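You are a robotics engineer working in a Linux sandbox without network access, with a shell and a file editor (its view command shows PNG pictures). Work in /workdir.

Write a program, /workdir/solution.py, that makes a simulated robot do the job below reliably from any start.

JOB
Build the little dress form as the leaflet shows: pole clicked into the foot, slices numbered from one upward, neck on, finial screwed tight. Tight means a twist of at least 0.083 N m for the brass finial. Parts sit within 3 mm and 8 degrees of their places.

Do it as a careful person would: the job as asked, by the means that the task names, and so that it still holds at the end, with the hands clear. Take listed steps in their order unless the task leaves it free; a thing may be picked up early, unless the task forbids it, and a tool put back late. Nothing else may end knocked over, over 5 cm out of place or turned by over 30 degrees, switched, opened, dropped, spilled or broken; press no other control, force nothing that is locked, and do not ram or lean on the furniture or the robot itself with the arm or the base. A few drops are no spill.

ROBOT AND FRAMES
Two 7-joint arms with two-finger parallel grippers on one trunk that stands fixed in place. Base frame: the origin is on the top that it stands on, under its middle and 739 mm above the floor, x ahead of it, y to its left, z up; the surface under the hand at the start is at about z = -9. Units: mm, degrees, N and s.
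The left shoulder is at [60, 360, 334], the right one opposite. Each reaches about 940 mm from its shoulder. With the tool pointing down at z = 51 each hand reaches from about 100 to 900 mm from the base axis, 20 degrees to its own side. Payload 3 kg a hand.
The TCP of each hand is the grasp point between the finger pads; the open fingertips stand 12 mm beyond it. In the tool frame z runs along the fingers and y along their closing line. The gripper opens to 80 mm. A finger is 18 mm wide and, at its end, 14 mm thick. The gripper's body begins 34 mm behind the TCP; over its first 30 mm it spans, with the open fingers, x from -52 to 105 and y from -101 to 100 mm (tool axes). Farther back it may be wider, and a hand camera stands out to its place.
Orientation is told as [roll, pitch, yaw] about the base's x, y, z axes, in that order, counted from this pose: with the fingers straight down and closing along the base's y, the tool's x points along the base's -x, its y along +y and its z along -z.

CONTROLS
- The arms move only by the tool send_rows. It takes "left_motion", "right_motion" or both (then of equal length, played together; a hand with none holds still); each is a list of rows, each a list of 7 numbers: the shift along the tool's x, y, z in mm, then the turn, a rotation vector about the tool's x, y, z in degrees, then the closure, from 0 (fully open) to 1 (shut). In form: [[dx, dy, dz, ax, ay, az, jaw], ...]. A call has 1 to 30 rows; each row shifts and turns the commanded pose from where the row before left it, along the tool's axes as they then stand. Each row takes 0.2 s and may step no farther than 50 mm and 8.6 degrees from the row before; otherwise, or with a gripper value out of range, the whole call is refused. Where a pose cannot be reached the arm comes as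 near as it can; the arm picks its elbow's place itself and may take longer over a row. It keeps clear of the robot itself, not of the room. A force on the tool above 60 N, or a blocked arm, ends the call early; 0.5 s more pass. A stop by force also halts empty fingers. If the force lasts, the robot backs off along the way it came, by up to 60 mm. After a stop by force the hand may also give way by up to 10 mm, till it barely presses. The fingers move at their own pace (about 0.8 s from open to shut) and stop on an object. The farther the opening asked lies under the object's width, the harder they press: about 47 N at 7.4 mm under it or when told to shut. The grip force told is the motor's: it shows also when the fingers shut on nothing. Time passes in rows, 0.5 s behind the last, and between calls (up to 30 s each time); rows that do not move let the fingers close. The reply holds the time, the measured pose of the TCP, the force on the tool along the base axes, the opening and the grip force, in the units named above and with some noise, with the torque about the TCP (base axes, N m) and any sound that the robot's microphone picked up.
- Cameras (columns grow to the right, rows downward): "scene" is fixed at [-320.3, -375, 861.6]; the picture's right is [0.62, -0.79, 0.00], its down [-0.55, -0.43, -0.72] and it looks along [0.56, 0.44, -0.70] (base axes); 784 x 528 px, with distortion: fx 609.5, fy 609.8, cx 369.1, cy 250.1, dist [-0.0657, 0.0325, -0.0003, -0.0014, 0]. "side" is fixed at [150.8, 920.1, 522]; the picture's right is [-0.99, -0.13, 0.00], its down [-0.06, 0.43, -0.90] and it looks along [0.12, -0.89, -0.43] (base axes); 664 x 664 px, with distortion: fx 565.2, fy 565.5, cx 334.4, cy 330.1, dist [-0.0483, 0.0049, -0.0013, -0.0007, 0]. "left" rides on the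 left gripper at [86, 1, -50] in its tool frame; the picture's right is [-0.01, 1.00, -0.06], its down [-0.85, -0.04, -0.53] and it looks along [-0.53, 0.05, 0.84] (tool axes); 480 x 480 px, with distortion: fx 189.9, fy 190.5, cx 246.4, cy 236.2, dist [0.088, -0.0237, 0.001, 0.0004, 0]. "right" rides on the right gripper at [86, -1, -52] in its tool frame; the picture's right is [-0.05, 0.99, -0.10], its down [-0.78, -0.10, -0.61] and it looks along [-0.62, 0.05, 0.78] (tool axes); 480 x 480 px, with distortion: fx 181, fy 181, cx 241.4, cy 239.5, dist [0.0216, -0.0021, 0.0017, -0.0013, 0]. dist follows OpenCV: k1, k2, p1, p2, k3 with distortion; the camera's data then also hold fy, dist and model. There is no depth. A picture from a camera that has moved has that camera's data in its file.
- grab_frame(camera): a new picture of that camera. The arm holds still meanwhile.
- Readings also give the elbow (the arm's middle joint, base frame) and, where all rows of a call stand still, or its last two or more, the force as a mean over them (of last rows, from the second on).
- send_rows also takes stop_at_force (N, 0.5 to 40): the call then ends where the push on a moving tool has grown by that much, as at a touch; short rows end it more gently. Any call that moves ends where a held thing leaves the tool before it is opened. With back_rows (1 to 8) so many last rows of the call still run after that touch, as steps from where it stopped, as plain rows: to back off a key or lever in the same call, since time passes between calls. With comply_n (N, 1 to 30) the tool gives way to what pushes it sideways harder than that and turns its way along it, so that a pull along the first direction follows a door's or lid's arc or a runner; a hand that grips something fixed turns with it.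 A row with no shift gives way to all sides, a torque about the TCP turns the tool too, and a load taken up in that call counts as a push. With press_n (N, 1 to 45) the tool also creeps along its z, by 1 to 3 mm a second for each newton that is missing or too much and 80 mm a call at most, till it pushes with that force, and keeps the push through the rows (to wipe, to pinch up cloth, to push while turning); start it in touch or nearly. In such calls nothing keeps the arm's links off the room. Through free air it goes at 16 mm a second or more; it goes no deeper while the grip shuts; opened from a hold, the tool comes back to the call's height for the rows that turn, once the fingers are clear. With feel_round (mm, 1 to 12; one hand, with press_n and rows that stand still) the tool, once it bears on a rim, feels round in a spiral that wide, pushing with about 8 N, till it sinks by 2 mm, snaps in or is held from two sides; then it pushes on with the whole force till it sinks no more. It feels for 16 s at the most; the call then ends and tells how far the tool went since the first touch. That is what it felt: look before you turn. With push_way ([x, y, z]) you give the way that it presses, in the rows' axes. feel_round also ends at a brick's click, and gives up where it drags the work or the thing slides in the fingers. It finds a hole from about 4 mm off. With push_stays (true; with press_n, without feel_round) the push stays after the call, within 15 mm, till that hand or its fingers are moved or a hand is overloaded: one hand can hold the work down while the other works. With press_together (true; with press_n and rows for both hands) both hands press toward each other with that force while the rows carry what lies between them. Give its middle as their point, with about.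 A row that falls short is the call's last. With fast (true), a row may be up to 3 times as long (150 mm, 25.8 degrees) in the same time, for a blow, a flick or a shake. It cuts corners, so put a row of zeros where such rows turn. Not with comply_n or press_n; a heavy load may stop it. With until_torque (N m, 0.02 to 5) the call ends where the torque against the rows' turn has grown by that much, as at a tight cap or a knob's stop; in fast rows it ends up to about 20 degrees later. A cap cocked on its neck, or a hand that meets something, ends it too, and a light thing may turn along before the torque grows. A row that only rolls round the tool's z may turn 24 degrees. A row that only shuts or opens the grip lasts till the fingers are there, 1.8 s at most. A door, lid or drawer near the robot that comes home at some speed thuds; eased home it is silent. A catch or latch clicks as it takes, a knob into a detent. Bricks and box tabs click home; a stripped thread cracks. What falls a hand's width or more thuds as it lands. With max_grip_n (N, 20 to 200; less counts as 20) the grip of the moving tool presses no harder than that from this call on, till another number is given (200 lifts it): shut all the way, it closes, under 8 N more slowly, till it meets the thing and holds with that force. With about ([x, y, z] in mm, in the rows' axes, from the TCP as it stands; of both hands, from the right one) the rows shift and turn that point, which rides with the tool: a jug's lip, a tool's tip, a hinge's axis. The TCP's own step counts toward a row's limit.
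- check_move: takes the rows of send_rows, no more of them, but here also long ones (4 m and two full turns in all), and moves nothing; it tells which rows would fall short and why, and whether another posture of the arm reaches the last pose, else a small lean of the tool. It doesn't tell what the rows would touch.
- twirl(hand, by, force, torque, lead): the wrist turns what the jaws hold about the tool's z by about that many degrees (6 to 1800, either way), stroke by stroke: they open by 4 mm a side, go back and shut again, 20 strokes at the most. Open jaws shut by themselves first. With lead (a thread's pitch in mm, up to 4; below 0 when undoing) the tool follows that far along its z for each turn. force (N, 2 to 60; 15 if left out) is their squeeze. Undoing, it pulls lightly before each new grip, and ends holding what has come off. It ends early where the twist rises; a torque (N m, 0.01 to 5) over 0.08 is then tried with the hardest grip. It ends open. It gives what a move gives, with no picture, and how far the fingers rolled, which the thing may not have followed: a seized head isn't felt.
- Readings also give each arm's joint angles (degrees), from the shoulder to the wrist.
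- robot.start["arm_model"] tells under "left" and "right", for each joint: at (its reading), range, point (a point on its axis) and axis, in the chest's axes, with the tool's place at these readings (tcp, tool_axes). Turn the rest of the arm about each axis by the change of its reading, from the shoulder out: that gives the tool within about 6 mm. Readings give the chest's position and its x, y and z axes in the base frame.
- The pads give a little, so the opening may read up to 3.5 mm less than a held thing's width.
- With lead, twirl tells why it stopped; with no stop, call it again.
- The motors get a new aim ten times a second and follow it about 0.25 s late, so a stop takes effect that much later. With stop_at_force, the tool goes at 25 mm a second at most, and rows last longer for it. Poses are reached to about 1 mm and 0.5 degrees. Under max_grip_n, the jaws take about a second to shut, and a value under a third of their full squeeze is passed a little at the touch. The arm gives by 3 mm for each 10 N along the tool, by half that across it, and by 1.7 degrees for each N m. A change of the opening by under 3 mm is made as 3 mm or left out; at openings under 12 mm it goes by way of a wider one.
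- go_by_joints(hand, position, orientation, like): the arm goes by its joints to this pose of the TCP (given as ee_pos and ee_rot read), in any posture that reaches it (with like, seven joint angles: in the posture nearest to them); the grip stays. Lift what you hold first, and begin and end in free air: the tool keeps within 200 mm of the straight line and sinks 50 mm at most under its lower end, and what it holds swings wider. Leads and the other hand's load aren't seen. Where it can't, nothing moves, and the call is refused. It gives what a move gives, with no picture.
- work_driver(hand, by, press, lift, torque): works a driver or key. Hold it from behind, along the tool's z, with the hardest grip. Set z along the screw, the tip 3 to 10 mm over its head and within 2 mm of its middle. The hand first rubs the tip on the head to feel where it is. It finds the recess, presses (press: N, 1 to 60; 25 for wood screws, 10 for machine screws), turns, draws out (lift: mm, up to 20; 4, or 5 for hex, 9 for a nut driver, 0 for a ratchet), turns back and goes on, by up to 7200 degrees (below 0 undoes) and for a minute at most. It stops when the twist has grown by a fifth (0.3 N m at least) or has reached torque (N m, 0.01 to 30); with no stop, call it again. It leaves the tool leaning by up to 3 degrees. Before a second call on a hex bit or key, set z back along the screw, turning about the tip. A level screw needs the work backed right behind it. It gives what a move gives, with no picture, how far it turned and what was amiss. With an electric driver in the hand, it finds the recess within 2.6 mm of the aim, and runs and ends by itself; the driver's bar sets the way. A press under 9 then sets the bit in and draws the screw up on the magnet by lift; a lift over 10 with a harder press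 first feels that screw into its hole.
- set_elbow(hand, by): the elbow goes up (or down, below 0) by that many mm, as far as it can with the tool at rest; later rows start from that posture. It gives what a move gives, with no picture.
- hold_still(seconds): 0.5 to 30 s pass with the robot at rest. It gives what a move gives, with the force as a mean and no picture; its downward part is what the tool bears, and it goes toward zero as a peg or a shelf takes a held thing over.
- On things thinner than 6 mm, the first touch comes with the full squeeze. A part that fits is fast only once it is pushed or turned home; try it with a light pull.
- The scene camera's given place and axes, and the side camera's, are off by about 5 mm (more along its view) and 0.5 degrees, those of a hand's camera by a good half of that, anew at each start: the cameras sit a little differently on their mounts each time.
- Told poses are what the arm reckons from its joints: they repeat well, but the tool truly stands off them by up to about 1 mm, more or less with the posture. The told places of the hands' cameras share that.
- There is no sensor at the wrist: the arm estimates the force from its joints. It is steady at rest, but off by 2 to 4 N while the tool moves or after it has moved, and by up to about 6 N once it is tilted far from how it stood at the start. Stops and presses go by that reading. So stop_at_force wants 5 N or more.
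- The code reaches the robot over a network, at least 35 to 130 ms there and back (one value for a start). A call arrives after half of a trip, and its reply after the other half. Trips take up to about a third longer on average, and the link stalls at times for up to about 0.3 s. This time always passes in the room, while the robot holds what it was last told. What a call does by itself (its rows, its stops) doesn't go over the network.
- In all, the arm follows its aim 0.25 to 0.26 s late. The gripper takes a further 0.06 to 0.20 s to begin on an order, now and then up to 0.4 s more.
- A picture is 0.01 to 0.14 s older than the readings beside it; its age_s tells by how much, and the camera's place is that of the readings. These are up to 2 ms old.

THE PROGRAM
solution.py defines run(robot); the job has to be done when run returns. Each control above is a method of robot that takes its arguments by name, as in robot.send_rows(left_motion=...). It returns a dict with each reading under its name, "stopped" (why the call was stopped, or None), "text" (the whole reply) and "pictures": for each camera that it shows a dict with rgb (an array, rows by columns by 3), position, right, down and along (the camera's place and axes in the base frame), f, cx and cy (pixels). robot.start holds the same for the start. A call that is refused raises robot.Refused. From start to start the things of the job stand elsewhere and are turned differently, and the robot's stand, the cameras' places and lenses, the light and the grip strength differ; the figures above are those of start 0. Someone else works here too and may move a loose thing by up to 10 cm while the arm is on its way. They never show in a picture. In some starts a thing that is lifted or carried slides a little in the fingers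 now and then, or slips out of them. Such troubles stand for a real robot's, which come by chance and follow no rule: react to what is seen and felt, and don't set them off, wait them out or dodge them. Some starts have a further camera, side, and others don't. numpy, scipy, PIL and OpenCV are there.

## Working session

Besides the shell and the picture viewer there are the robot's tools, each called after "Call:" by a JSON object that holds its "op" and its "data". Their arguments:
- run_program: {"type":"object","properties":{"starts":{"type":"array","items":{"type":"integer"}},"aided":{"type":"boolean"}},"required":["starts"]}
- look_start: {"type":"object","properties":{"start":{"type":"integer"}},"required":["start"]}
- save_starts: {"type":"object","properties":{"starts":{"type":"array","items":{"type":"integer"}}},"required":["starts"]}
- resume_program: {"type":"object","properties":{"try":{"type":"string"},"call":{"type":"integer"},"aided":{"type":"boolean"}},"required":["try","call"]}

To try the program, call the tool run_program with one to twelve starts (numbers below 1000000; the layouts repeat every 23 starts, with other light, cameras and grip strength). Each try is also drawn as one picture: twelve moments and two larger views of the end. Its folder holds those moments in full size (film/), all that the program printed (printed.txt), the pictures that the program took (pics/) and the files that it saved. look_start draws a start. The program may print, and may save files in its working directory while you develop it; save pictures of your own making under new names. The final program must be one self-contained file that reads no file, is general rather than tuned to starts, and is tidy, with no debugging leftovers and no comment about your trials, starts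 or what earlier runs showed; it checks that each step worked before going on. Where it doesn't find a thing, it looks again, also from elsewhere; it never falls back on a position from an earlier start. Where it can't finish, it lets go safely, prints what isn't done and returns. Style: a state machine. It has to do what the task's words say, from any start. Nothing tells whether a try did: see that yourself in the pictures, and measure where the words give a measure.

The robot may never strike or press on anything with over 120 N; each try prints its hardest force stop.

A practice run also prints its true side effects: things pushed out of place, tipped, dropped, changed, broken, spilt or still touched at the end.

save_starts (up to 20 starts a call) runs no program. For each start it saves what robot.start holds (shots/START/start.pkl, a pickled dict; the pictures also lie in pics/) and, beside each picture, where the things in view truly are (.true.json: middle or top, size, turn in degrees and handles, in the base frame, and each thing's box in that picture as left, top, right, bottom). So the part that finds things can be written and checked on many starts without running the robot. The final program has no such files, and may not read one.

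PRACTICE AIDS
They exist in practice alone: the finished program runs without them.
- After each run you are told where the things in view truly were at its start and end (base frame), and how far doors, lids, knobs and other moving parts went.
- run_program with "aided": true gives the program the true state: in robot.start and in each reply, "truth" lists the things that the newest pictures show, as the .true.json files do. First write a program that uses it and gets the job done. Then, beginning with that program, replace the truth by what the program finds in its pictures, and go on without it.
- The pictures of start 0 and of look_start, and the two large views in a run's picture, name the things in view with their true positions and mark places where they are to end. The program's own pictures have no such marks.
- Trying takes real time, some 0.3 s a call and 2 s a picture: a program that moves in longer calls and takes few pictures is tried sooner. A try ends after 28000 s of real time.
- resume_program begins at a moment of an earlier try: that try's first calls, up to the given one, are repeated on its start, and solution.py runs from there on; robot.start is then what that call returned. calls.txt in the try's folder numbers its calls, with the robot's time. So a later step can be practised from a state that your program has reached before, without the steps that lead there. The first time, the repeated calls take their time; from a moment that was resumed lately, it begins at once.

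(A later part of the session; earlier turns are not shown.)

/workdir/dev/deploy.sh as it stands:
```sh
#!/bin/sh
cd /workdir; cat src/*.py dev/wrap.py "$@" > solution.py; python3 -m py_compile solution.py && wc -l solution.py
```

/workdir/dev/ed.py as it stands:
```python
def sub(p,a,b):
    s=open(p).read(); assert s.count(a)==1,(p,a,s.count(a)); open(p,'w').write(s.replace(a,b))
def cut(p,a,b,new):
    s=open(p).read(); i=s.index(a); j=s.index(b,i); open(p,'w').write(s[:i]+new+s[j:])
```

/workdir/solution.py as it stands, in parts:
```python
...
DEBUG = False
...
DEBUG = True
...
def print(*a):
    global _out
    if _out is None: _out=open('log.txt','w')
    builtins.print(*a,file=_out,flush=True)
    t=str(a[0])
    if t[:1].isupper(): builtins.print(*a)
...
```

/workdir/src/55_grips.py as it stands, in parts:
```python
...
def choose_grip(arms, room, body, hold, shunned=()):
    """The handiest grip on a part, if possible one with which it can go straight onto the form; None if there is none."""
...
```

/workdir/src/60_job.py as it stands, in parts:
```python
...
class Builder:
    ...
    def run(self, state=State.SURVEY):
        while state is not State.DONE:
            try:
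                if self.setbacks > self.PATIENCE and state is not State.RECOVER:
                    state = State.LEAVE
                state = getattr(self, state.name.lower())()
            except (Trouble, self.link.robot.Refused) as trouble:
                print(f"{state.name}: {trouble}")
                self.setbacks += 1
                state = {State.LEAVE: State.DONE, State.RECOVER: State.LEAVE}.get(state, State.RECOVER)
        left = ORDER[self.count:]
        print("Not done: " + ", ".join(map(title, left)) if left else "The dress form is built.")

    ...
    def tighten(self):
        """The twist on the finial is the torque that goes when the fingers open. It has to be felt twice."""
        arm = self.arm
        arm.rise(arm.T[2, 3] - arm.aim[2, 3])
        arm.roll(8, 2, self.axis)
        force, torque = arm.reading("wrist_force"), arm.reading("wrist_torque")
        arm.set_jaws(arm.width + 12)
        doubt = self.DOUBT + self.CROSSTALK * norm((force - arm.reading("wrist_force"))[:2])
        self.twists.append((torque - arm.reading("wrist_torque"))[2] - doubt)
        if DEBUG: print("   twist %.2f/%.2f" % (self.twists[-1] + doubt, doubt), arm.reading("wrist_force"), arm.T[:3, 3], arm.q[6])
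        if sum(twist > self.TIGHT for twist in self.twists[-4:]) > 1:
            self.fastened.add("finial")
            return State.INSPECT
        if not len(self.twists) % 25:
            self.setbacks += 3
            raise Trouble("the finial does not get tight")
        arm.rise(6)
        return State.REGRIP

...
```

```bash
cd /workdir && cat src/40_kinematics.py src/50_room.py
```

```text
# ---------------------------------------------------------------- arm model

DOWN = np.diag([-1.0, 1.0, -1.0, 1.0])


def tool_pose(position, angles=(0, 0, 0)):
    return pose(position, angles) @ DOWN


def balls(*groups):
    """Rows of x, y, z and radius from pairs of points and their radius."""
    return np.vstack([np.c_[np.atleast_2d(points), np.full(len(np.atleast_2d(points)), radius)]
                      for points, radius in groups])


def finger_balls(opening):
    half = opening / 2
    one = balls((corners([-7, 0, 7], [half + 2, half + 12], [10, 3, -4]), 2),
                (corners([-5, 5], [half + 10], [-12]), 7), (corners([0], [half + 15], [-25]), 12))
    return np.vstack([one, one * [1, -1, 1, 1]])


def palm_balls(camera):
    return balls((corners([-10, 10], np.linspace(-79, 79, 9), [-56, -82]), 22),
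                 (corners([-9, 9], [-91, -70, 70, 91], [-44]), 10),
                 (corners([-36], [0], [-51, -75]), 17), (corners([0], [0], [-115, -140]), 47),
                 (corners([0], [-55, 55], [-125]), 35),
                 (row_of([36, 0, -76], camera, 4), 10), (camera + [5, 0, -6], 19))


HAND_ROUGH = balls((corners([0], [-60, 0, 60], [-70, -120]), 52), (corners([0], [-35, 35], [-15]), 32), ([80, 0, -60], 32))
ROBOT_GAP = 10.0


class Chain:
    """The joints and links of one arm. Joint angles are in degrees, one posture to a row."""

    def __init__(self, model, chest):
        self.rest = np.array(model["at"], float)
        self.low, self.high = np.array(model["range"], float).T
        self.points = apply(chest, np.array(model["point"], float))
        axes = np.array(model["axis"], float) @ chest[:3, :3].T
        self.axes = axes / norm(axes, axis=1)[:, None]
        tool = pose(model["tcp"])
        tool[:3, :3] = Rotation.from_matrix(np.transpose(model["tool_axes"])).as_matrix()
        self.tool = chest @ tool
        self.shoulder = self.points[0]
        self.sense = np.sign(self.axes[0, 2])
        self.skin = self.link_balls()

    def link_balls(self):
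        """Balls that cover each link at the rest posture, from the shoulder to the wrist."""
        shoulder, _, upper, elbow, wrist, _, _ = self.points
        up, across, along, hinge, ahead, inward, out = self.axes * self.sense
        neck = self.tool[:3, 3] - 207 * self.tool[:3, 2]
        return [
            balls((row_of(shoulder - 190 * up, shoulder - 90 * up, 3), 60),
                  (row_of(shoulder - 72 * across, shoulder + 72 * across, 5), 57)),
            balls((row_of(shoulder + 70 * along, upper - 110 * along, 4), 60)),
            balls((upper - 65 * along, 58), (row_of(elbow - 55 * hinge, elbow + 55 * hinge, 3), 57)),
            balls((row_of(wrist - 330 * ahead, wrist - 280 * ahead, 2), 58)),
            balls((row_of(wrist - 230 * ahead, wrist - 185 * ahead + 15 * inward, 2), 56),
                  (row_of(wrist - 140 * ahead + 50 * inward, wrist - 45 * ahead + 85 * inward, 4), 42),
                  (row_of(wrist + 35 * inward, wrist + 75 * inward, 2), 56)),
            balls((row_of(wrist, neck, 3), 53), (neck - 35 * self.tool[:3, 2], 50))]

    def links(self, q):
        """How each link has moved from the rest posture."""
        T, out = np.eye(4), []
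        for point, axis, turn in zip(self.points, self.axes, np.radians(q - self.rest).T):
            step = np.tile(np.eye(4), (len(q), 1, 1))
            step[:, :3, :3] = Rotation.from_rotvec(turn[:, None] * axis).as_matrix()
            step[:, :3, 3] = point - step[:, :3, :3] @ point
            T = T @ step
            out.append(T)
        return np.stack(out, 1)

    def forward(self, q):
        return self.links(q)[:, 6] @ self.tool

    def cover(self, q, hand):
        """The balls of the links and the hand for each posture: their middles, radii and link numbers."""
        links = self.links(q)
        links[:, 6] = links[:, 6] @ self.tool
        groups = [*self.skin, hand]
        middles = [apply_each(links[:, k], group[:, :3]) for k, group in enumerate(groups)]
        numbers = np.concatenate([np.full(len(group), k) for k, group in enumerate(groups)])
        return np.concatenate(middles, 1), np.vstack(groups)[:, 3], numbers

    def solve(self, goals, swivel=0.0):
        """Elbow-up postures for tool poses, and how many degrees each keeps from the joints' limits."""
        goals = np.asarray(goals)
        out = goals[:, :2, 3] - self.shoulder[:2]
        bearing = np.degrees(np.arctan2(out[:, 1], out[:, 0]))
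        yaw = np.degrees(np.arctan2(-goals[:, 0, 1], goals[:, 1, 1]))
        q = np.tile([0.0, 10, 0, 130, 0, 45, 0], (len(goals), 1))
        q[:, 0], q[:, 2], q[:, 6] = self.sense * bearing - swivel, swivel, self.sense * wrap(bearing - yaw)
        free = [0, 1, 3, 4, 5, 6]
        for _ in range(12):
            links = self.links(q)
            tool = links[:, 6] @ self.tool
            turn = Rotation.from_matrix(goals[:, :3, :3] @ tool[:, :3, :3].transpose(0, 2, 1)).as_rotvec()
            miss = np.c_[goals[:, :3, 3] - tool[:, :3, 3], 300 * turn]
            axes = np.einsum("nkij,kj->nki", links[:, :, :3, :3], self.axes)
            points = np.einsum("nkij,kj->nki", links[:, :, :3, :3], self.points) + links[:, :, :3, 3]
            J = np.concatenate([np.cross(axes, tool[:, None, :3, 3] - points), 300 * axes], 2)[:, free]
            step = np.degrees(np.linalg.solve(J @ J.transpose(0, 2, 1) + 30 * np.eye(6), J @ miss[..., None]))[..., 0]
            q[:, free] += step / np.maximum(1, np.abs(step).max(1) / 25)[:, None]
        middle = (self.low[6] + self.high[6]) / 2
        q[:, 6] = middle + wrap(q[:, 6] - middle)
        spare = np.minimum(q - self.low, self.high - q).min(1)
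        return q, np.where(norm(miss, axis=1) < 0.5, spare, -90)


# ---------------------------------------------------------------- the room and the ways through it

class Trouble(Exception):
    """A step did not go as it should."""


def block(name, xs, ys, zs, T=np.eye(4)):
    return Body(name, Shape([Solid(corners(xs, ys, zs))]), T)


class Room:
    """What is known of everything that the arms have to keep clear of."""

    GIVE = 3.0  # surfaces count as this much lower, so that fingertips may come down close to them

    def __init__(self, shoulders):
        self.things = {}
        self.table, self.board, self.scale = 0.0, None, 1.0
        self.plates = [(shoulder + [-30, 0, -333], (132, 98)) for shoulder in shoulders]
        post = Shape([Solid(disc(55, -20, 16), disc(52, 64, 16)), Solid(corners([-115, 66], [-28, 28], [86, 101]), disc(32, 64, 16)),
                      Solid(disc(20, 100, 16), disc(20, 700, 16) - [150, 0, 0])])
        base = Shape([Solid(disc(104, -333, 32), disc(104, -185, 32), disc(75, -155, 32))])
        self.stand = [Body("stand", post, np.eye(4))] + [Body("stand", base, pose(shoulder)) for shoulder in shoulders] + [
            block("plate", [-a, a], [-b, b], [-20, -self.GIVE], pose(top)) for top, (a, b) in self.plates]
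        self.around = [block("bench", [100, 800], [-700, 700], [-20, 195]),
                       Body("bench", Shape([Solid(corners([500, 800], [-700, 700], [195]),
                                                  corners([550, 800], [-700, 700], [275]))]), np.eye(4)),
                       block("wall", [-800, 800], [-900, -490], [-20, 1200]),
                       block("shelf", [330, 900], [-900, 900], [790, 1200])]

    def furnish(self, board, scale):
        """Sets the table, the walls and the shelf by the work board. Its x points away from the robot."""
        self.board, self.scale, self.table = board, scale, board[2, 3] - BOARD[2] * scale
        depth, length = BOARD[:2] * scale
        self.around = [block("table", [-900, 900], [-1200, 1200], [-200, -BOARD[2] * scale - self.GIVE], board),
                       block("board", [-depth, depth], [-length, length], [-20, -self.GIVE], board),
                       block("wall", [-900, 900], [-1200, -635], [-20, 1200], board),
                       block("wall", [350, 900], [-1200, 1200], [-20, 1200], board),
                       block("shelf", [20, 900], [-1200, 1200], [795, 1200], board)]

    def others(self, name):
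        return [body for other, body in self.things.items() if other != name]

    def over_board(self, points, rim):
        return (np.abs(apply(inv(self.board), points)[..., :2]) < BOARD[:2] * self.scale + rim).all(-1)

    def near_board(self, points, rim):
        return points[self.over_board(points, rim)]

    def floor(self, points, rim=3.0):
        """The height of the table, board or plate under each point, their rims taken so much farther out."""
        heights = np.full(points.shape[:-1], self.table)
        heights[self.over_board(points, rim)] = self.board[2, 3]
        for top, size in self.plates:
            heights[(np.abs(points - top)[..., :2] < np.add(size, rim)).all(-1)] = top[2]
        return heights

    def gaps(self, middles, radii, skip=()):
        """The least gap between each set of balls and the room."""
        bodies = self.stand + self.around + [body for name, body in self.things.items() if name not in skip]
        return np.min([body.gap(middles, radii).min(-1) for body in bodies], 0)


class Arm:
    """One arm: its readings, its moves, and the planning of them."""

    MARGIN = 16.0
    SWIVELS = (0, 20, -20, 40, -40, 60, -60)

    def __init__(self, side, link):
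        self.side, self.link = side, link
        self.outward = 1 if side == "left" else -1
        start = link.readings
        chest = pose(start["chest position"])
        chest[:3, :3] = np.transpose(start["chest axes"])
        self.chain = Chain(start["arm_model"][side], chest)
        self.eye = Eye(start["pictures"][side], self.T)
        self.palm = palm_balls(self.eye.mount[:3, 3])
        self.aim, self.opening = self.T, 80.0
        self.held = None  # the body in the fingers, with its pose in the tool's frame
        self.room = self.other = None
        self.refused = []  # postures to which the robot has found no way
        self.park = tool_pose((480, 350 * self.outward, 450))
        self.park_q = self.chain.solve([self.park])[0][0]

    def reading(self, name):
        return np.array(self.link.readings[f"{self.side}_{name}"], float)

    @property
    def T(self):
        return tool_pose(self.reading("ee_pos"), self.reading("ee_rot"))

    @property
    def q(self):
        return self.reading("joint angles")

    @property
    def width(self):
        return float(self.reading("width"))

    @property
    def gripping(self):
        return self.width > 6 and self.reading("finger_force") > 5

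    @property
    def release(self):
        """The opening at which the fingers are clear of what they grip."""
        return min(80, self.width + (6 if self.held and by_wall(self.held) else 14))

    @property
    def stowed(self):
        return np.abs(self.q - self.park_q).max() < 10

    # planning

    def reluctance(self, body):
        """What it costs to use this arm rather than the other one."""
        return 1.5 * self.stowed + (body.T[1, 3] * self.outward < 0)

    def hand(self, opening=None):
        """Balls that cover the hand as it is, with its load, or else bare at a given opening."""
        groups = [finger_balls(self.width if opening is None else opening), self.palm]
        if self.held and opening is None:
            core = row_of(*self.held.world(np.outer([6, self.held.shape.height - 6], UP)), 12)
            groups.append(balls((self.held.outline, 0), (core, 5)))
        return np.vstack(groups)

    def hand_gaps(self, tools, opening, skip=()):
        """The least gap between the bare hand and the room, for each tool pose."""
        hand = self.hand(opening)
        return self.room.gaps(apply_each(tools, hand[:, :3]), hand[:, 3], skip)

    def clearance(self, q, opening=None, skip=(), other_q=None):
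        """The least gap between this arm and anything else, itself included, for each posture."""
        middles, radii, links = self.chain.cover(q, self.hand(opening))
        moving = links >= 2
        gaps = self.room.gaps(middles[:, moving], (radii + 8 * (links < 6))[moving], skip)
        other_q = self.other.q if other_q is None else other_q
        theirs, sizes, _ = self.other.chain.cover(other_q[None], HAND_ROUGH)
        apart = cdist(middles.reshape(-1, 3), theirs[0]).reshape(len(q), len(radii), -1) - radii[:, None] - sizes
        far, near = links >= 5, links <= 1
        own = norm(middles[:, far, None] - middles[:, None, near], axis=-1) - radii[far, None] - radii[near]
        return np.min([gaps, apart.min((1, 2)) - ROBOT_GAP, own.min((1, 2)) - ROBOT_GAP], 0)

    def postures(self, paths, **options):
        """For each path of tool poses: the best posture at each pose, its least clearance, and the cost of the swivel."""
        paths = np.asarray(paths)
        best = np.zeros((*paths.shape[:2], 7)), np.full(len(paths), -99.0), np.zeros(len(paths))
        merit = np.full(len(paths), -99.0)
        for swivel in self.SWIVELS:
            cost = abs(swivel) / 8
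            todo = np.flatnonzero(merit < self.MARGIN + 4 - cost)
            if not len(todo):
                break
            q, spare = self.chain.solve(paths[todo].reshape(-1, 4, 4), swivel)
            q, spare = q.reshape(len(todo), -1, 7), spare.reshape(len(todo), -1).min(1)
            good = (spare > 1.5) & (np.abs(np.diff(q, axis=1)) < 100).all((1, 2))
            for refused in self.refused:
                good &= (np.abs(q - refused)[..., 1:6].max(2) > 10).all(1)
            if good.any():
                todo, q, spare = todo[good], q[good], spare[good]
                gaps = self.clearance(q.reshape(-1, 7), **options).reshape(len(todo), -1).min(1)
                worth = np.minimum(gaps, self.MARGIN + 4) - cost - np.maximum(8 - spare, 0)
                better = worth > merit[todo]
                merit[todo[better]] = worth[better]
                for store, values in zip(best, (q, gaps, np.full(len(todo), cost))):
                    store[todo[better]] = values[better]
        return best

    def roll_room(self, way):
        """By how many degrees the tool can roll where it stands, clockwise (way 1) or back (way -1)."""
        chain, turns = self.chain, np.arange(10, 300, 10)
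        q = self.q + np.outer(way * turns, np.eye(7)[6]) * np.sign(chain.axes[6] @ chain.tool[:3, 2])
        free = (np.minimum(q - chain.low, chain.high - q)[:, 6] > 20) & (self.clearance(q, 50, ["form"]) > 5)
        return 10 * np.append(free, False).argmin()

    def stations(self, ends, breadth):
        """Clear postures over and around two end postures; a greater breadth gives more, and more varied ones."""
        chance, poses = np.random.default_rng(breadth), []
        for T in self.chain.forward(ends):
            inward, yaw = np.array([340 - T[0, 3], -T[1, 3], 0]), yaw_of(T @ DOWN)
            for rise, share in product((0, 50, 110, 180, 260), (0, 0.3, 0.65)):
                if rise or share:
                    poses.append(moved(T if rise < 100 else tool_pose(T[:3, 3], (0, 0, yaw)), share * inward + [0, 0, rise]))
            for _ in range(40 * breadth):
                shift = chance.normal(0, 60, 3) + chance.random() * inward + [0, 0, chance.uniform(0, 260)]
                poses.append(tool_pose(T[:3, 3] + shift, (0, 0, yaw + chance.normal(0, 40))))
                poses.append(moved(T, chance.normal(0, 35, 3) + [0, 0, 30]))
        q, gaps, _ = self.postures(np.array([T for T in poses if T[2, 3] < 480])[:, None])
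        return q[gaps > self.MARGIN, 0]

    def route(self, goal, barred, breadth=0):
        """Postures that lead from here to a goal posture with straight joint moves between them."""
        ends = np.array([self.q, goal])
        nodes = np.vstack([ends, self.stations(ends, breadth)])
        slack = np.minimum(self.clearance(nodes) - 3, self.MARGIN)
        costs = 25 + norm((nodes[:, None] - nodes) * [1, 1, 0.5, 1, 0.3, 0.3, 0.3], axis=-1)
        for a, b in barred:
            costs[np.ix_(np.abs(nodes - a).max(1) < 6, np.abs(nodes - b).max(1) < 6)] = np.inf
        checked = set()
        while len(checked) < 400:
            lengths, before = dijkstra(costs, indices=0, return_predecessors=True)
            if np.isinf(lengths[1]):
                break
            path = [1]
            while path[0]:
                path.insert(0, before[path[0]])
            hops = set(zip(path, path[1:])) - checked
            if not hops:
                return nodes[path[1:]]
            for a, b in hops:
                share = np.linspace(0, 1, int(costs[a, b] / 2.5))
                least = np.minimum(slack[a] + 25 * share, slack[b] + 25 * (1 - share)).clip(max=self.MARGIN - 3)
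                if (self.clearance(nodes[a] + share[:, None] * (nodes[b] - nodes[a])) < least).any():
                    costs[a, b] = np.inf
                checked.add((a, b))
        if breadth < 2:
            return self.route(goal, barred, breadth + 1)
        raise Trouble(f"no clear way for the {self.side} arm")

    # moving

    def travel(self, T, q=None):
        """Goes through free air to a tool pose."""
        if q is None:
            q, gaps, _ = self.postures([[T]])
            if gaps[0] < 3:
                raise Trouble(f"no room for the {self.side} arm")
            q = q[0, 0]
        barred = []
        while len(barred) < 8:
            way = self.route(q, barred)
            for node, goal in zip(way, [*self.chain.forward(way)[:-1], T]):
                angles = Rotation.from_matrix((goal @ DOWN)[:3, :3]).as_euler("xyz", degrees=True)
                try:
                    reply = self.link.call("go_by_joints", hand=self.side, position=goal[:3, 3].tolist(),
                                           orientation=angles.tolist(), like=node.tolist())
                except self.link.robot.Refused:
                    barred.append((self.q, node))
                    break
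                self.aim = self.T if reply["stopped"] else goal
                if reply["stopped"]:
                    raise Trouble(f"the {self.side} arm was stopped on its way: {reply['stopped']}")
            else:
                return
        self.refused.append(q)
        raise Trouble(f"the {self.side} arm was refused its way")

    def rows(self, rows, **options):
        """Sends rows of shift and turn at the present opening, and tells whether they were stopped or fell short."""
        jaw = 1 - self.opening / 80
        for first in range(0, len(rows), 30):
            motion = [[*map(float, row), jaw] for row in rows[first:first + 30]]
            reply = self.link.call("send_rows", **{f"{self.side}_motion": motion}, **options)
            if reply["stopped"] or "out of reach" in reply["text"]:
                self.aim = self.T
                return True
            for row in motion:
                self.aim = self.aim @ nudge(np.r_[row[:3], np.radians(row[3:6])])
        return False

    def slide(self, T, step=20.0, **options):
        """Goes straight to a tool pose, and tells whether it was stopped on the way."""
        shift, turn = np.split(between(self.aim, T), 2)
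        count = int(max(norm(shift) / step, np.degrees(norm(turn)) / 6)) + 1
        turned = Rotation.from_rotvec(np.arange(count)[:, None] * turn / count)
        return self.rows(np.c_[turned.inv().apply(shift / count), np.tile(np.degrees(turn) / count, (count, 1))], **options)

    def rise(self, height, step=20.0, **options):
        return self.slide(moved(self.aim, (0, 0, height)), step, **options)

    def withdraw(self, height):
        """Goes up, unless the hand is over everything already."""
        if self.aim[2, 3] < 260:
            self.rise(height)

    def slide_exactly(self, T):
        """Goes straight to a tool pose, and tries again while the readings put the tool or its load beside it."""
        point = self.held.T if self.held else np.eye(4)
        self.slide(T)
        for _ in range(2):
            if flat_gap(self.T @ point, T @ point) > 0.6:
                self.rise(3)
                self.slide(T)

    def roll(self, angle, step, axis=DOWN, **options):
        """Turns clockwise about the z of a pose in the tool's frame, and tells whether that was stopped."""
        shift, turn = np.split(between(np.eye(4), axis @ pose(angles=(0, 0, -np.sign(angle) * step)) @ inv(axis)), 2)
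        return self.rows([np.r_[shift, np.degrees(turn)]] * int(abs(angle) / step), **options)

    def stow(self):
        if not self.stowed:
            self.travel(self.park, self.park_q)

    def set_jaws(self, opening, squeeze=200):
        self.opening = float(np.clip(opening, 0, 80))
        self.rows(np.zeros((3, 6)), max_grip_n=squeeze)

    def let_go(self):
        if self.gripping:
            self.set_jaws(self.release)
        self.held = None

    def look(self, load=None):
        return View(self.link.robot.grab_frame(camera=self.side)["pictures"][self.side], self.eye, self.width, load)


class Link:
    """The robot, with its newest readings and the sounds that it has heard."""

    def __init__(self, robot):
        self.robot, self.readings, self.sounds = robot, dict(robot.start), ""

    def call(self, control, **arguments):
        reply = getattr(self.robot, control)(**arguments)
        self.readings.update(reply)
        self.sounds += str(reply.get("heard", ""))
        return reply
```

```bash
cd /workdir && cat src/55_grips.py; cat dev/wrap.py
```

```text
# ---------------------------------------------------------------- choosing grips

class Hold(Enum):
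    SIDES = auto()  # across the part
    SNUG = auto()   # across it, with the fingers barely open because there is little room beside it
    LOW = auto()    # across a slice's bottom edge, which needs room under it
    WALL = auto()   # with one fingertip's corner in a slice's hole and the other on its end


def taper(name):
    """By how much a slice narrows toward its top, at each side."""
    return SEAMS[name - 1][1] - SEAMS[name][1] if name in SLICES else 0


def cross_grips(name, low):
    if name in SLICES:
        height, skews, shifts = (2.7, span(10, 10), span(21, 3)) if low else (7.5, span(30, 10), span(12, 12))
        ways = [((shift, 0, height), side + skew, abs(skew) / 2 + abs(shift) / 3)
                for side, skew, shift in product((0, 180), skews, shifts)]
    elif name == "pole":
        ways = [((0, 0, 136 - lower), turn, turn % 180 / 15 + lower / 9) for turn in range(0, 360, 90) for lower in range(0, 97, 12)]
    else:
        ways = [((0, 0, 7.5), turn, 0) for turn in range(0, 360, 15)]
    for (point, turn, cost), pitch in product(ways, span(162, 9)):
        pads = tool_pose(point, (0, 0, turn)) @ pose(angles=(0, pitch, 0))
        cost += np.interp(pitch, [-162, -135, -60, 0, 60, 153, 162], [140, 90, 24, 0, 10, 70, 100])
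        yield pads, 2 * np.abs((SHAPES[name].outline - point) @ pads[:3, 1]).max(), cost


def wall_grips(name):
    roll = 12 if SEAMS[name][0] < SEAMS[name - 1][0] else 7
    width = (SHAPES[name].outline[:, 0].max() - HOLE[0]) / np.cos(np.radians(roll))
    for end, side, pitch in product((0, 180), (90, -90), (18, 27, 36, 45, -18, -27, -36, -45)):
        rim = pose(angles=(0, 0, end)) @ pose((HOLE[0], 0, SLICE_HEIGHT), (0, roll, 0))
        corner = tool_pose((width / 2, 0, -2.5), (0, 0, side)) @ pose((-3.2 / np.tan(np.radians(2 * pitch)), 0, 0), (0, pitch, 0))
        yield rim @ corner @ pose((9 * np.sign(pitch), 0, -6)), width, abs(pitch - 27) / 9


@cache
def grips(name, hold):
    """Ways to hold a part: the pads' poses in its frame, its widths between them, and how awkward each way is."""
    ways = wall_grips(name) if hold is Hold.WALL else cross_grips(name, hold is Hold.LOW)
    return [np.array(column) for column in zip(*ways)]


def finger_dip(room, tools, opening, rim=3.0):
    """How far the fingers at each tool pose would come below a hair's breadth over the floor."""
    fingers = np.vstack([finger_balls(opening), finger_balls(opening - 14)])
    middles = apply_each(tools, fingers[:, :3])
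    return (room.floor(middles, rim) + 1.3 + fingers[:, 3] - middles[..., 2]).max(1).clip(min=0)


def reaches_under(body, tools):
    """Whether at each tool pose both fingertips come lower than a slice's underside, near its middle."""
    tips = body.local(apply_each(tools, corners(span(9, 3), [-body.breadth / 2, body.breadth / 2], [12])))
    return ((tips[..., 2] < -2) & (np.abs(tips[..., 0]) < 13)).reshape(len(tools), -1, 2).any(1).all(1)


def way_out(tool):
    """The tool's poses from a grip up to free air."""
    lifted = moved(tool, (0, 0, 32))
    return [tool, lifted, lifted @ pose((0, 0, -30))]


class Grip(NamedTuple):
    arm: Arm
    hold: Hold
    pads: np.ndarray  # in the part's frame
    opening: float
    q: np.ndarray  # the posture in free air over the part

    def tool(self, body):
        tool = body.T @ self.pads @ PAD
        return moved(tool, (0, 0, finger_dip(self.arm.room, tool[None], self.opening)[0]))


def mount_ways(arm, form, held):
    """For each way round that a held part fits the form: the tool's poses to look from, at the entry, and at depth."""
    entry = SOCKET if held.name == "pole" else TIP
    depth = 3 if held.name == "finial" else min(26 + held.T[2, 3] - tilt_of(held.T) / 4,
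                                                 (entry - SEATS[held.name] - 1) * form.scale)
    aside = held.shape.outline[:, 0].max() + 24
    ways = []
    for turn in range(0, 360, 30 if held.name == "finial" else 180):
        tool = form.T @ pose((0, 0, entry * form.scale), (0, 0, turn)) @ inv(held.T)
        back = tool[:3, :3] @ arm.eye.mount[:3, 3] * [-1, -1, 0]
        ways.append([moved(tool, aside * back / norm(back) + [0, 0, 14]), tool, moved(tool, (0, 0, -depth))])
    return ways


def strain(gaps, costs):
    """What it costs to take ways with these clearances."""
    return np.where(gaps > 3, costs + np.maximum(8 - gaps, 0) / 2, np.inf)


def mount_costs(arm, form, loads, opening):
    """How awkward it is to put a part on the form, for each way that the hand may hold it."""
    fitting = [can_mount(held) for held in loads]
    if not any(fitting):
        return np.inf
    ways = np.array([mount_ways(arm, form, held) for held in loads])
    _, gaps, costs = arm.postures(ways.reshape(-1, 3, 4, 4), opening=opening, other_q=arm.other.park_q)
    return np.where(fitting, strain(gaps, costs).reshape(len(loads), -1).min(1), np.inf)


def by_wall(held):
    return held.name in SLICES and abs(held.T[1, 0]) > 0.85


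def can_mount(held):
    """A slice's hole must be free, and the finial has to be turned, so it must lie along the tool."""
    return not by_wall(held) and held.T[2, 2] < -np.cos(np.radians(4 if held.name == "finial" else 75))


def choose_grip(arms, room, body, hold, shunned=()):
    """The handiest grip on a part, if possible one with which it can go straight onto the form; None if there is none."""
    pads, widths, costs = grips(body.name, hold)
    skip = [body.name] if hold is Hold.WALL else []
    pads = pads.copy()
    pads[:, :3, 3] *= body.scale
    widths = widths * body.scale
    openings = widths.round(1) + 5 if hold in (Hold.WALL, Hold.SNUG) else np.minimum(np.ceil(widths / 4 + 3) * 4, 80)
    tools = body.T @ pads @ PAD
    slants = np.degrees(np.arccos(-tools[:, 2, 2].clip(-1, 1)))
    costs = costs + slants / 12 + sum(8 * (np.abs(pads - grip.pads)[:, :3, :3].max((1, 2)) < 0.3) for grip in shunned)
    usable = (slants < 50) & (np.abs(tools[:, 2, 1]) < 0.4) & (widths < 74)
    batches = []
    for opening in np.unique(openings[usable]):
        which = np.flatnonzero(usable & (openings == opening))
        dips = finger_dip(room, tools[which], opening, rim=5.5 if hold is Hold.LOW else 3)
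        tools[which, 2, 3] += dips
        costs[which] += dips ** 2 / 3
        deep = reaches_under(body, tools[which]) if hold is Hold.LOW else dips < (1 if skip else 6.5)
        for arm in arms:
            clear = which[deep & (arm.hand_gaps(tools[which], opening, skip) > 3)]
            clear = clear[np.argsort(costs[clear])]
            batches += [(costs[clear[k]] + arm.reluctance(body), arm, opening, clear[k:k + 16]) for k in range(0, len(clear), 16)]
    best, least = None, np.inf
    for bound, arm, opening, which in sorted(batches, key=lambda batch: batch[0]):
        if bound > least - 2:
            break
        q, gaps, swivels = arm.postures([way_out(tool) for tool in tools[which]], opening=opening, skip=skip,
                                        other_q=arm.other.park_q)
        totals = arm.reluctance(body) + costs[which] + strain(gaps, swivels)
        fair = totals < least
        if fair.any():
            loads = [body.at(inv(tool) @ body.T) for tool in tools[which[fair]]]
            totals[fair] += np.minimum(mount_costs(arm, room.things["form"], loads, opening), 20)
            k = totals.argmin()
            if totals[k] < least:
                best, least = Grip(arm, hold, pads[which[k]], opening, q[k, -1]), totals[k]
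    choose_grip.cost = least
    return best


def cheapest(arm, ways, costs, opening):
    """Of ways that are each worth a cost, the best that an arm can take: its cost, its number and its last posture."""
    order, best = np.argsort(costs), (np.inf, None, None)
    order = order[arm.hand_gaps(np.array(ways)[order, 0], opening) > 3]
    for which in np.split(order, range(24, len(order), 24)):
        if not len(which) or costs[which[0]] > best[0] - 2:
            break
        q, gaps, swivels = arm.postures([ways[k] for k in which], opening=opening)
        totals = np.take(costs, which) + strain(gaps, swivels)
        if totals.min() < best[0]:
            best = totals.min(), which[totals.argmin()], q[totals.argmin(), -1]
    return best


def resting_places(arm, room, ledge):
    """Poses with room around them for the hand's load, each with a cost. On a ledge, half of a slice overhangs the board."""
    if arm.held.name == "pole":
        return [(room.things["holder"].T @ pose(4 * UP, (0, 0, turn)), 0) for turn in (0, 180)]
    if ledge:
        depth, length = BOARD[:2] * room.scale - 5
        places = [pose(spot) for spot in corners([depth, -depth], span(length - 30, 30), [0])]
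        places += [pose(spot, (0, 0, 90)) for spot in corners(span(depth - 25, 20), [length, -length], [0])]
    else:
        places = [pose(spot) for spot in corners(span(80, 40), span(270, 45), [0])]
    places = room.board @ places
    spots = places[:, :3, 3]
    space = np.min([body.gap(spots + 8 * UP) for body in room.things.values()], 0)
    cramp = np.maximum(130 - room.gaps(spots[:, None] + 140 * UP, np.zeros(1)), 0)
    cramp += 3 * np.maximum(75 - space, 0) + norm(spots - arm.T[:3, 3], axis=1) / 5 + 1000 * (space < 48)
    handy = (k for k in np.argsort(cramp)
             if choose_grip((arm, arm.other), room, arm.held.at(places[k]), Hold.LOW if ledge else Hold.SIDES))
    return [(places[k] @ pose(angles=(0, 0, turn)), cramp[k] / 10)
            for k in islice(handy, 8) for turn in range(0, 360, 180 if ledge else 45)]


def choose_rest(arm, room, ledge):
    """Where the hand can lay its load down as upright as may be: the tool's pose, and a posture over it.

    A part that is held the wrong way up is let go on its edge, leaning so that it topples onto its underside.
    Failing that, it is laid down as it hangs under the hand.
    """
    held, opening = arm.held, arm.release
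    slant = np.degrees(np.arccos(-held.T[2, 2].clip(-1, 1)))
    leans = [lean for lean in (0, 15, 28, 38, 48, 60, 70) if lean <= slant] + [slant] * int(slant > 70)
    tools, costs = [], []
    for (place, cost), lean in product(resting_places(arm, room, ledge), leans[:1] if held.name == "pole" else leans):
        axis = np.cross(UP, (place @ inv(held.T))[:3, 2])
        body = held.at(place.copy())
        body.T[:3, :3] = Rotation.from_rotvec(lean * axis / max(norm(axis), 1e-9), degrees=True).as_matrix() @ place[:3, :3]
        tool = moved(body.T, (place[2, 3] - body.outline[:, 2].min()) * UP) @ inv(held.T)
        for drop in (0, 8, 16, 26, 38, 52, 70) if tilt_of(tool) > 40 else (0,):
            tools.append(moved(tool, drop * UP))
            costs.append(cost + lean / 2 + 50 * (lean > 70) + drop / 2 + np.degrees(norm(between(arm.T, tool)[3:])) / 60)
    tools = [moved(tool, dip * UP) for tool, dip in zip(tools, finger_dip(room, np.array(tools), opening))]
    _, k, q = cheapest(arm, [way_out(tool) for tool in tools], costs, opening)
    if k is None and ledge:
        return choose_rest(arm, room, False)
    if k is None:
        raise Trouble(f"no place to lay {title(held.name)} down")
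    return tools[k], q


def title(name):
    return f"slice {name}" if name in SLICES else f"the {name}"




# ---- dev wrapper
DEBUG = True
import builtins
_out=None
def print(*a):
    global _out
    if _out is None: _out=open('log.txt','w')
    builtins.print(*a,file=_out,flush=True)
    t=str(a[0])
    if t[:1].isupper(): builtins.print(*a)
import pickle, time, traceback
np.set_printoptions(precision=2, suppress=True, linewidth=170)
def key_(n):
    for i,k in enumerate(['one','two','three','four','five','six','seven','eight']):
        if n==f'number {k} slice': return i+1
    return n.split()[-1]
def pack(r):
    r=dict(r); r['pictures']={k:{**p,'rgb':cv2.imencode('.png',p['rgb'],[cv2.IMWRITE_PNG_COMPRESSION,1])[1]} for k,p in r.get('pictures',{}).items()}
    return r
class Spy:
    def __init__(s,robot):
        s.r=robot; s.Refused=robot.Refused; s.start=robot.start; s.n=0; s.pics=0; s.truth={}
        s.f=None if 'replay' in vars(type(robot)) else open('log.pkl','wb'); s.put(('start',{},pack(robot.start)))
    def put(s,x):
        if s.f: pickle.dump(x,s.f); s.f.flush()
    def __getattr__(s,name):
        def call(**kw):
            s.n+=1
            try: r=getattr(s.r,name)(**kw)
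            except s.Refused as e:
                s.put((name,kw,str(e))); print('   !refused',s.n,name,str(e)[:110]); raise
            s.put((name,kw,pack(r))); s.pics+=name=='grab_frame'
            for t in r.get('truth',[]) if name=='grab_frame' else []: s.truth[key_(t['name'])]=t
            odd=[l[:90] for l in r['text'].split('\n') if l.startswith(('heard','stopped','fingers rolled')) or 'leant' in l or 'short' in l]
            if odd: print('   !',s.n,name,odd)
            return r
        return call
def _state(name):
    old=getattr(Builder,name)
    def new(self):
        spy=self.link.robot; t=time.process_time()
        print(f"{name} {ORDER[min(self.count,10)]} call {spy.n} pic {spy.pics} t {self.link.readings['clock']}")
        spy.put(('state',name,dict(count=self.count,arm=self.arm.side,things={k:(b.T,b.scale) for k,b in self.room.things.items()},board=self.room.board,scale=self.room.scale,
            eyes=[a.eye.error.copy() for a in self.arms],casts=[a.eye.cast for a in self.arms],held=self.arm.held and (self.arm.held.name,self.arm.held.T),way=self.way,surveys=self.surveys,aims=[(a.aim,a.opening) for a in self.arms])))
        try: return old(self)
        finally:
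            a=self.arm
            if name=='survey':
                print('   eyes',[a.eye.error[:3] for a in self.arms],'scale %.3f'%self.room.scale,'cpu %.0f'%(time.process_time()-t),{k:round(np.degrees(np.arccos(b.T[2,2].clip(-1,1)))) for k,b in self.room.things.items() if b.T[2,2]<.9995})
                E=[b.world(b.shape.height/2*UP)-spy.truth[k]['centre'] for k,b in self.room.things.items() if k in spy.truth and k in ORDER]
                if E: print('   err mean',np.mean(E,0),'max',np.abs(E).max(0))
            if name in('fetch','line_up') and a.held:
                H=DOWN@a.held.T
                print('   held',a.side,H[:3,3],Rotation.from_matrix(H[:3,:3]).as_euler('xyz',degrees=True).round(1),'w',a.width,'tool',a.reading('ee_pos'),a.reading('ee_rot'))
            if name=='line_up' and self.way: print('   hover off',(a.T-self.way[1])[:3,3],'form',self.form.T[:3,3],'%.1f'%yaw_of(self.form.T),[spy.truth['foot'][k] for k in('centre','yaw')] if 'foot' in spy.truth else '')
    setattr(Builder,name,new)
for _s in State:
    if _s is not State.DONE: _state(_s.name.lower())
_run=run
def run(robot):
    try: _run(Spy(robot))
    except Exception: print(traceback.format_exc())
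```

```bash
cd /workdir && cp -r src dev/keep/src_w7 && python3 - <<'E'
exec(open('dev/ed.py').read())
sub('src/60_job.py', "            except (Trouble, self.link.robot.Refused) as trouble:\n", "            except (Trouble, self.link.robot.Refused, ArithmeticError, LookupError, ValueError, cv2.error) as trouble:\n")
sub('src/60_job.py', """            self.fastened.add("finial")
""", """            print(f"The finial has taken a twist of at least {sorted(self.twists[-4:])[-2]:.2f} N m.")
            self.fastened.add("finial")
""")
sub('src/55_grips.py', "    choose_grip.cost = least\n", "")
E
cat > dev/final.sh <<'E'
#!/bin/sh
cd /workdir
python3 - <<'P'
import glob,re
t=''.join(open(f).read() for f in sorted(glob.glob('src/*.py')))
t=''.join(l for l in t.splitlines(True) if 'DEBUG' not in l)
t=re.sub(r'\n{4,}','\n\n\n',t).rstrip()+'\n'
open('solution.py','w').write(t)
P
python3 -m py_compile solution.py && wc -l solution.py; grep -n "open(\|truth\|DEBUG\|pickle" solution.py
E
chmod +x dev/final.sh; dev/final.sh; python3 -m pyflakes solution.py 2>&1 | head; awk 'length>130' solution.py | wc -l; python3 - <<'E'
import ast,re
t=open('/workdir/solution.py').read()
tree=ast.parse(t)
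names=[]
for n in ast.walk(tree):
    if isinstance(n,(ast.FunctionDef,ast.ClassDef)): names.append(n.name)
for n in tree.body:
    if isinstance(n,ast.Assign):
        for x in ast.walk(n.targets[0]):
            if isinstance(x,ast.Name): names.append(x.id)
    if isinstance(n,ast.ImportFrom): names+= [a.name for a in n.names]
print([n for n in set(names) if len(re.findall(r'\b'+n+r'\b',t,re.I))<2])
E
```

```text
1937 solution.py
python3.13: No module named pyflakes
3
['__len__']
```

```bash
cd /workdir && awk 'length>130 {print FILENAME": "FNR": "length}' solution.py; grep -n "#" solution.py | grep -v "^.*# -----" | head -40
```

```text
solution.py: 269: 131
solution.py: 1088: 133
solution.py: 1409: 133
220:# The outlines of the printed digits in tenths of a millimetre, each with the ink on its left.
242:# The form's half width and half depth where the slices meet, from the bottom up.
249:BOARD = np.array([136.0, 328.0, 6.0])  # half depth, half length, thickness
280:SOCKET, SHOULDER, TIP = 54.2, 191.5, 201.0  # heights in the finished form
302:PAD = pose((0, 0, -6))  # the TCP, seen from the middle of the part of the pads that is used
1082:    GIVE = 3.0  # surfaces count as this much lower, so that fingertips may come down close to them
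1148:        self.held = None  # the body in the fingers, with its pose in the tool's frame
1150:        self.refused = []  # postures to which the robot has found no way
1182:    # planning
1289:    # moving
1392:    SIDES = auto()  # across the part
1393:    SNUG = auto()   # across it, with the fingers barely open because there is little room beside it
1394:    LOW = auto()    # across a slice's bottom edge, which needs room under it
1395:    WALL = auto()   # with one fingertip's corner in a slice's hole and the other on its end
1456:    pads: np.ndarray  # in the part's frame
1458:    q: np.ndarray  # the posture in free air over the part
1612:    SURVEY = auto()    # look the bench over and find everything on it
1613:    FETCH = auto()     # take up the next part
1614:    SET_DOWN = auto()  # lay it on a free spot, so that it can be taken better
1615:    LINE_UP = auto()   # bring it over the form
1616:    LOWER = auto()     # put it into the foot, over the pole or onto the stud
1617:    REGRIP = auto()    # take a new hold of the pole or the finial where it stands on the form
1618:    CLICK = auto()     # push the pole home
1619:    SCREW = auto()     # run the finial down its thread by one stroke
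1620:    TIGHTEN = auto()   # twist it on, and feel whether it is tight
1621:    INSPECT = auto()   # let go, and see that the part sits in its place
1622:    RECOVER = auto()   # get the hand free after a step went wrong
1623:    LEAVE = auto()     # let go and take the hands away
1629:# Slices that narrow upward by so many mm a side squeeze out of a hard grip on their sides, or even out of a light one.
1632:# Where the left hand looks from, as position and roll, pitch and yaw; the right hand mirrors it.
1640:    PATIENCE = 8  # setbacks with one part
1641:    TIGHT = 0.083  # N m
1642:    DOUBT, CROSSTALK = 0.03, 0.06  # how far a feel of the twist may be off, in N m and in N m for each N of sideways push
1652:        self.setbacks = self.slips = 0  # with the present part
1653:        self.twists = []       # the least twist that the finial can have had, stroke by stroke
1654:        self.tried = []        # the grips used on the present part
1655:        self.fastened = set()  # the parts that were felt to be fast
1656:        self.way = None        # the tool's poses from over the form down onto it
1657:        self.axis = DOWN       # the finial's pose in the tool's frame while it is turned
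```

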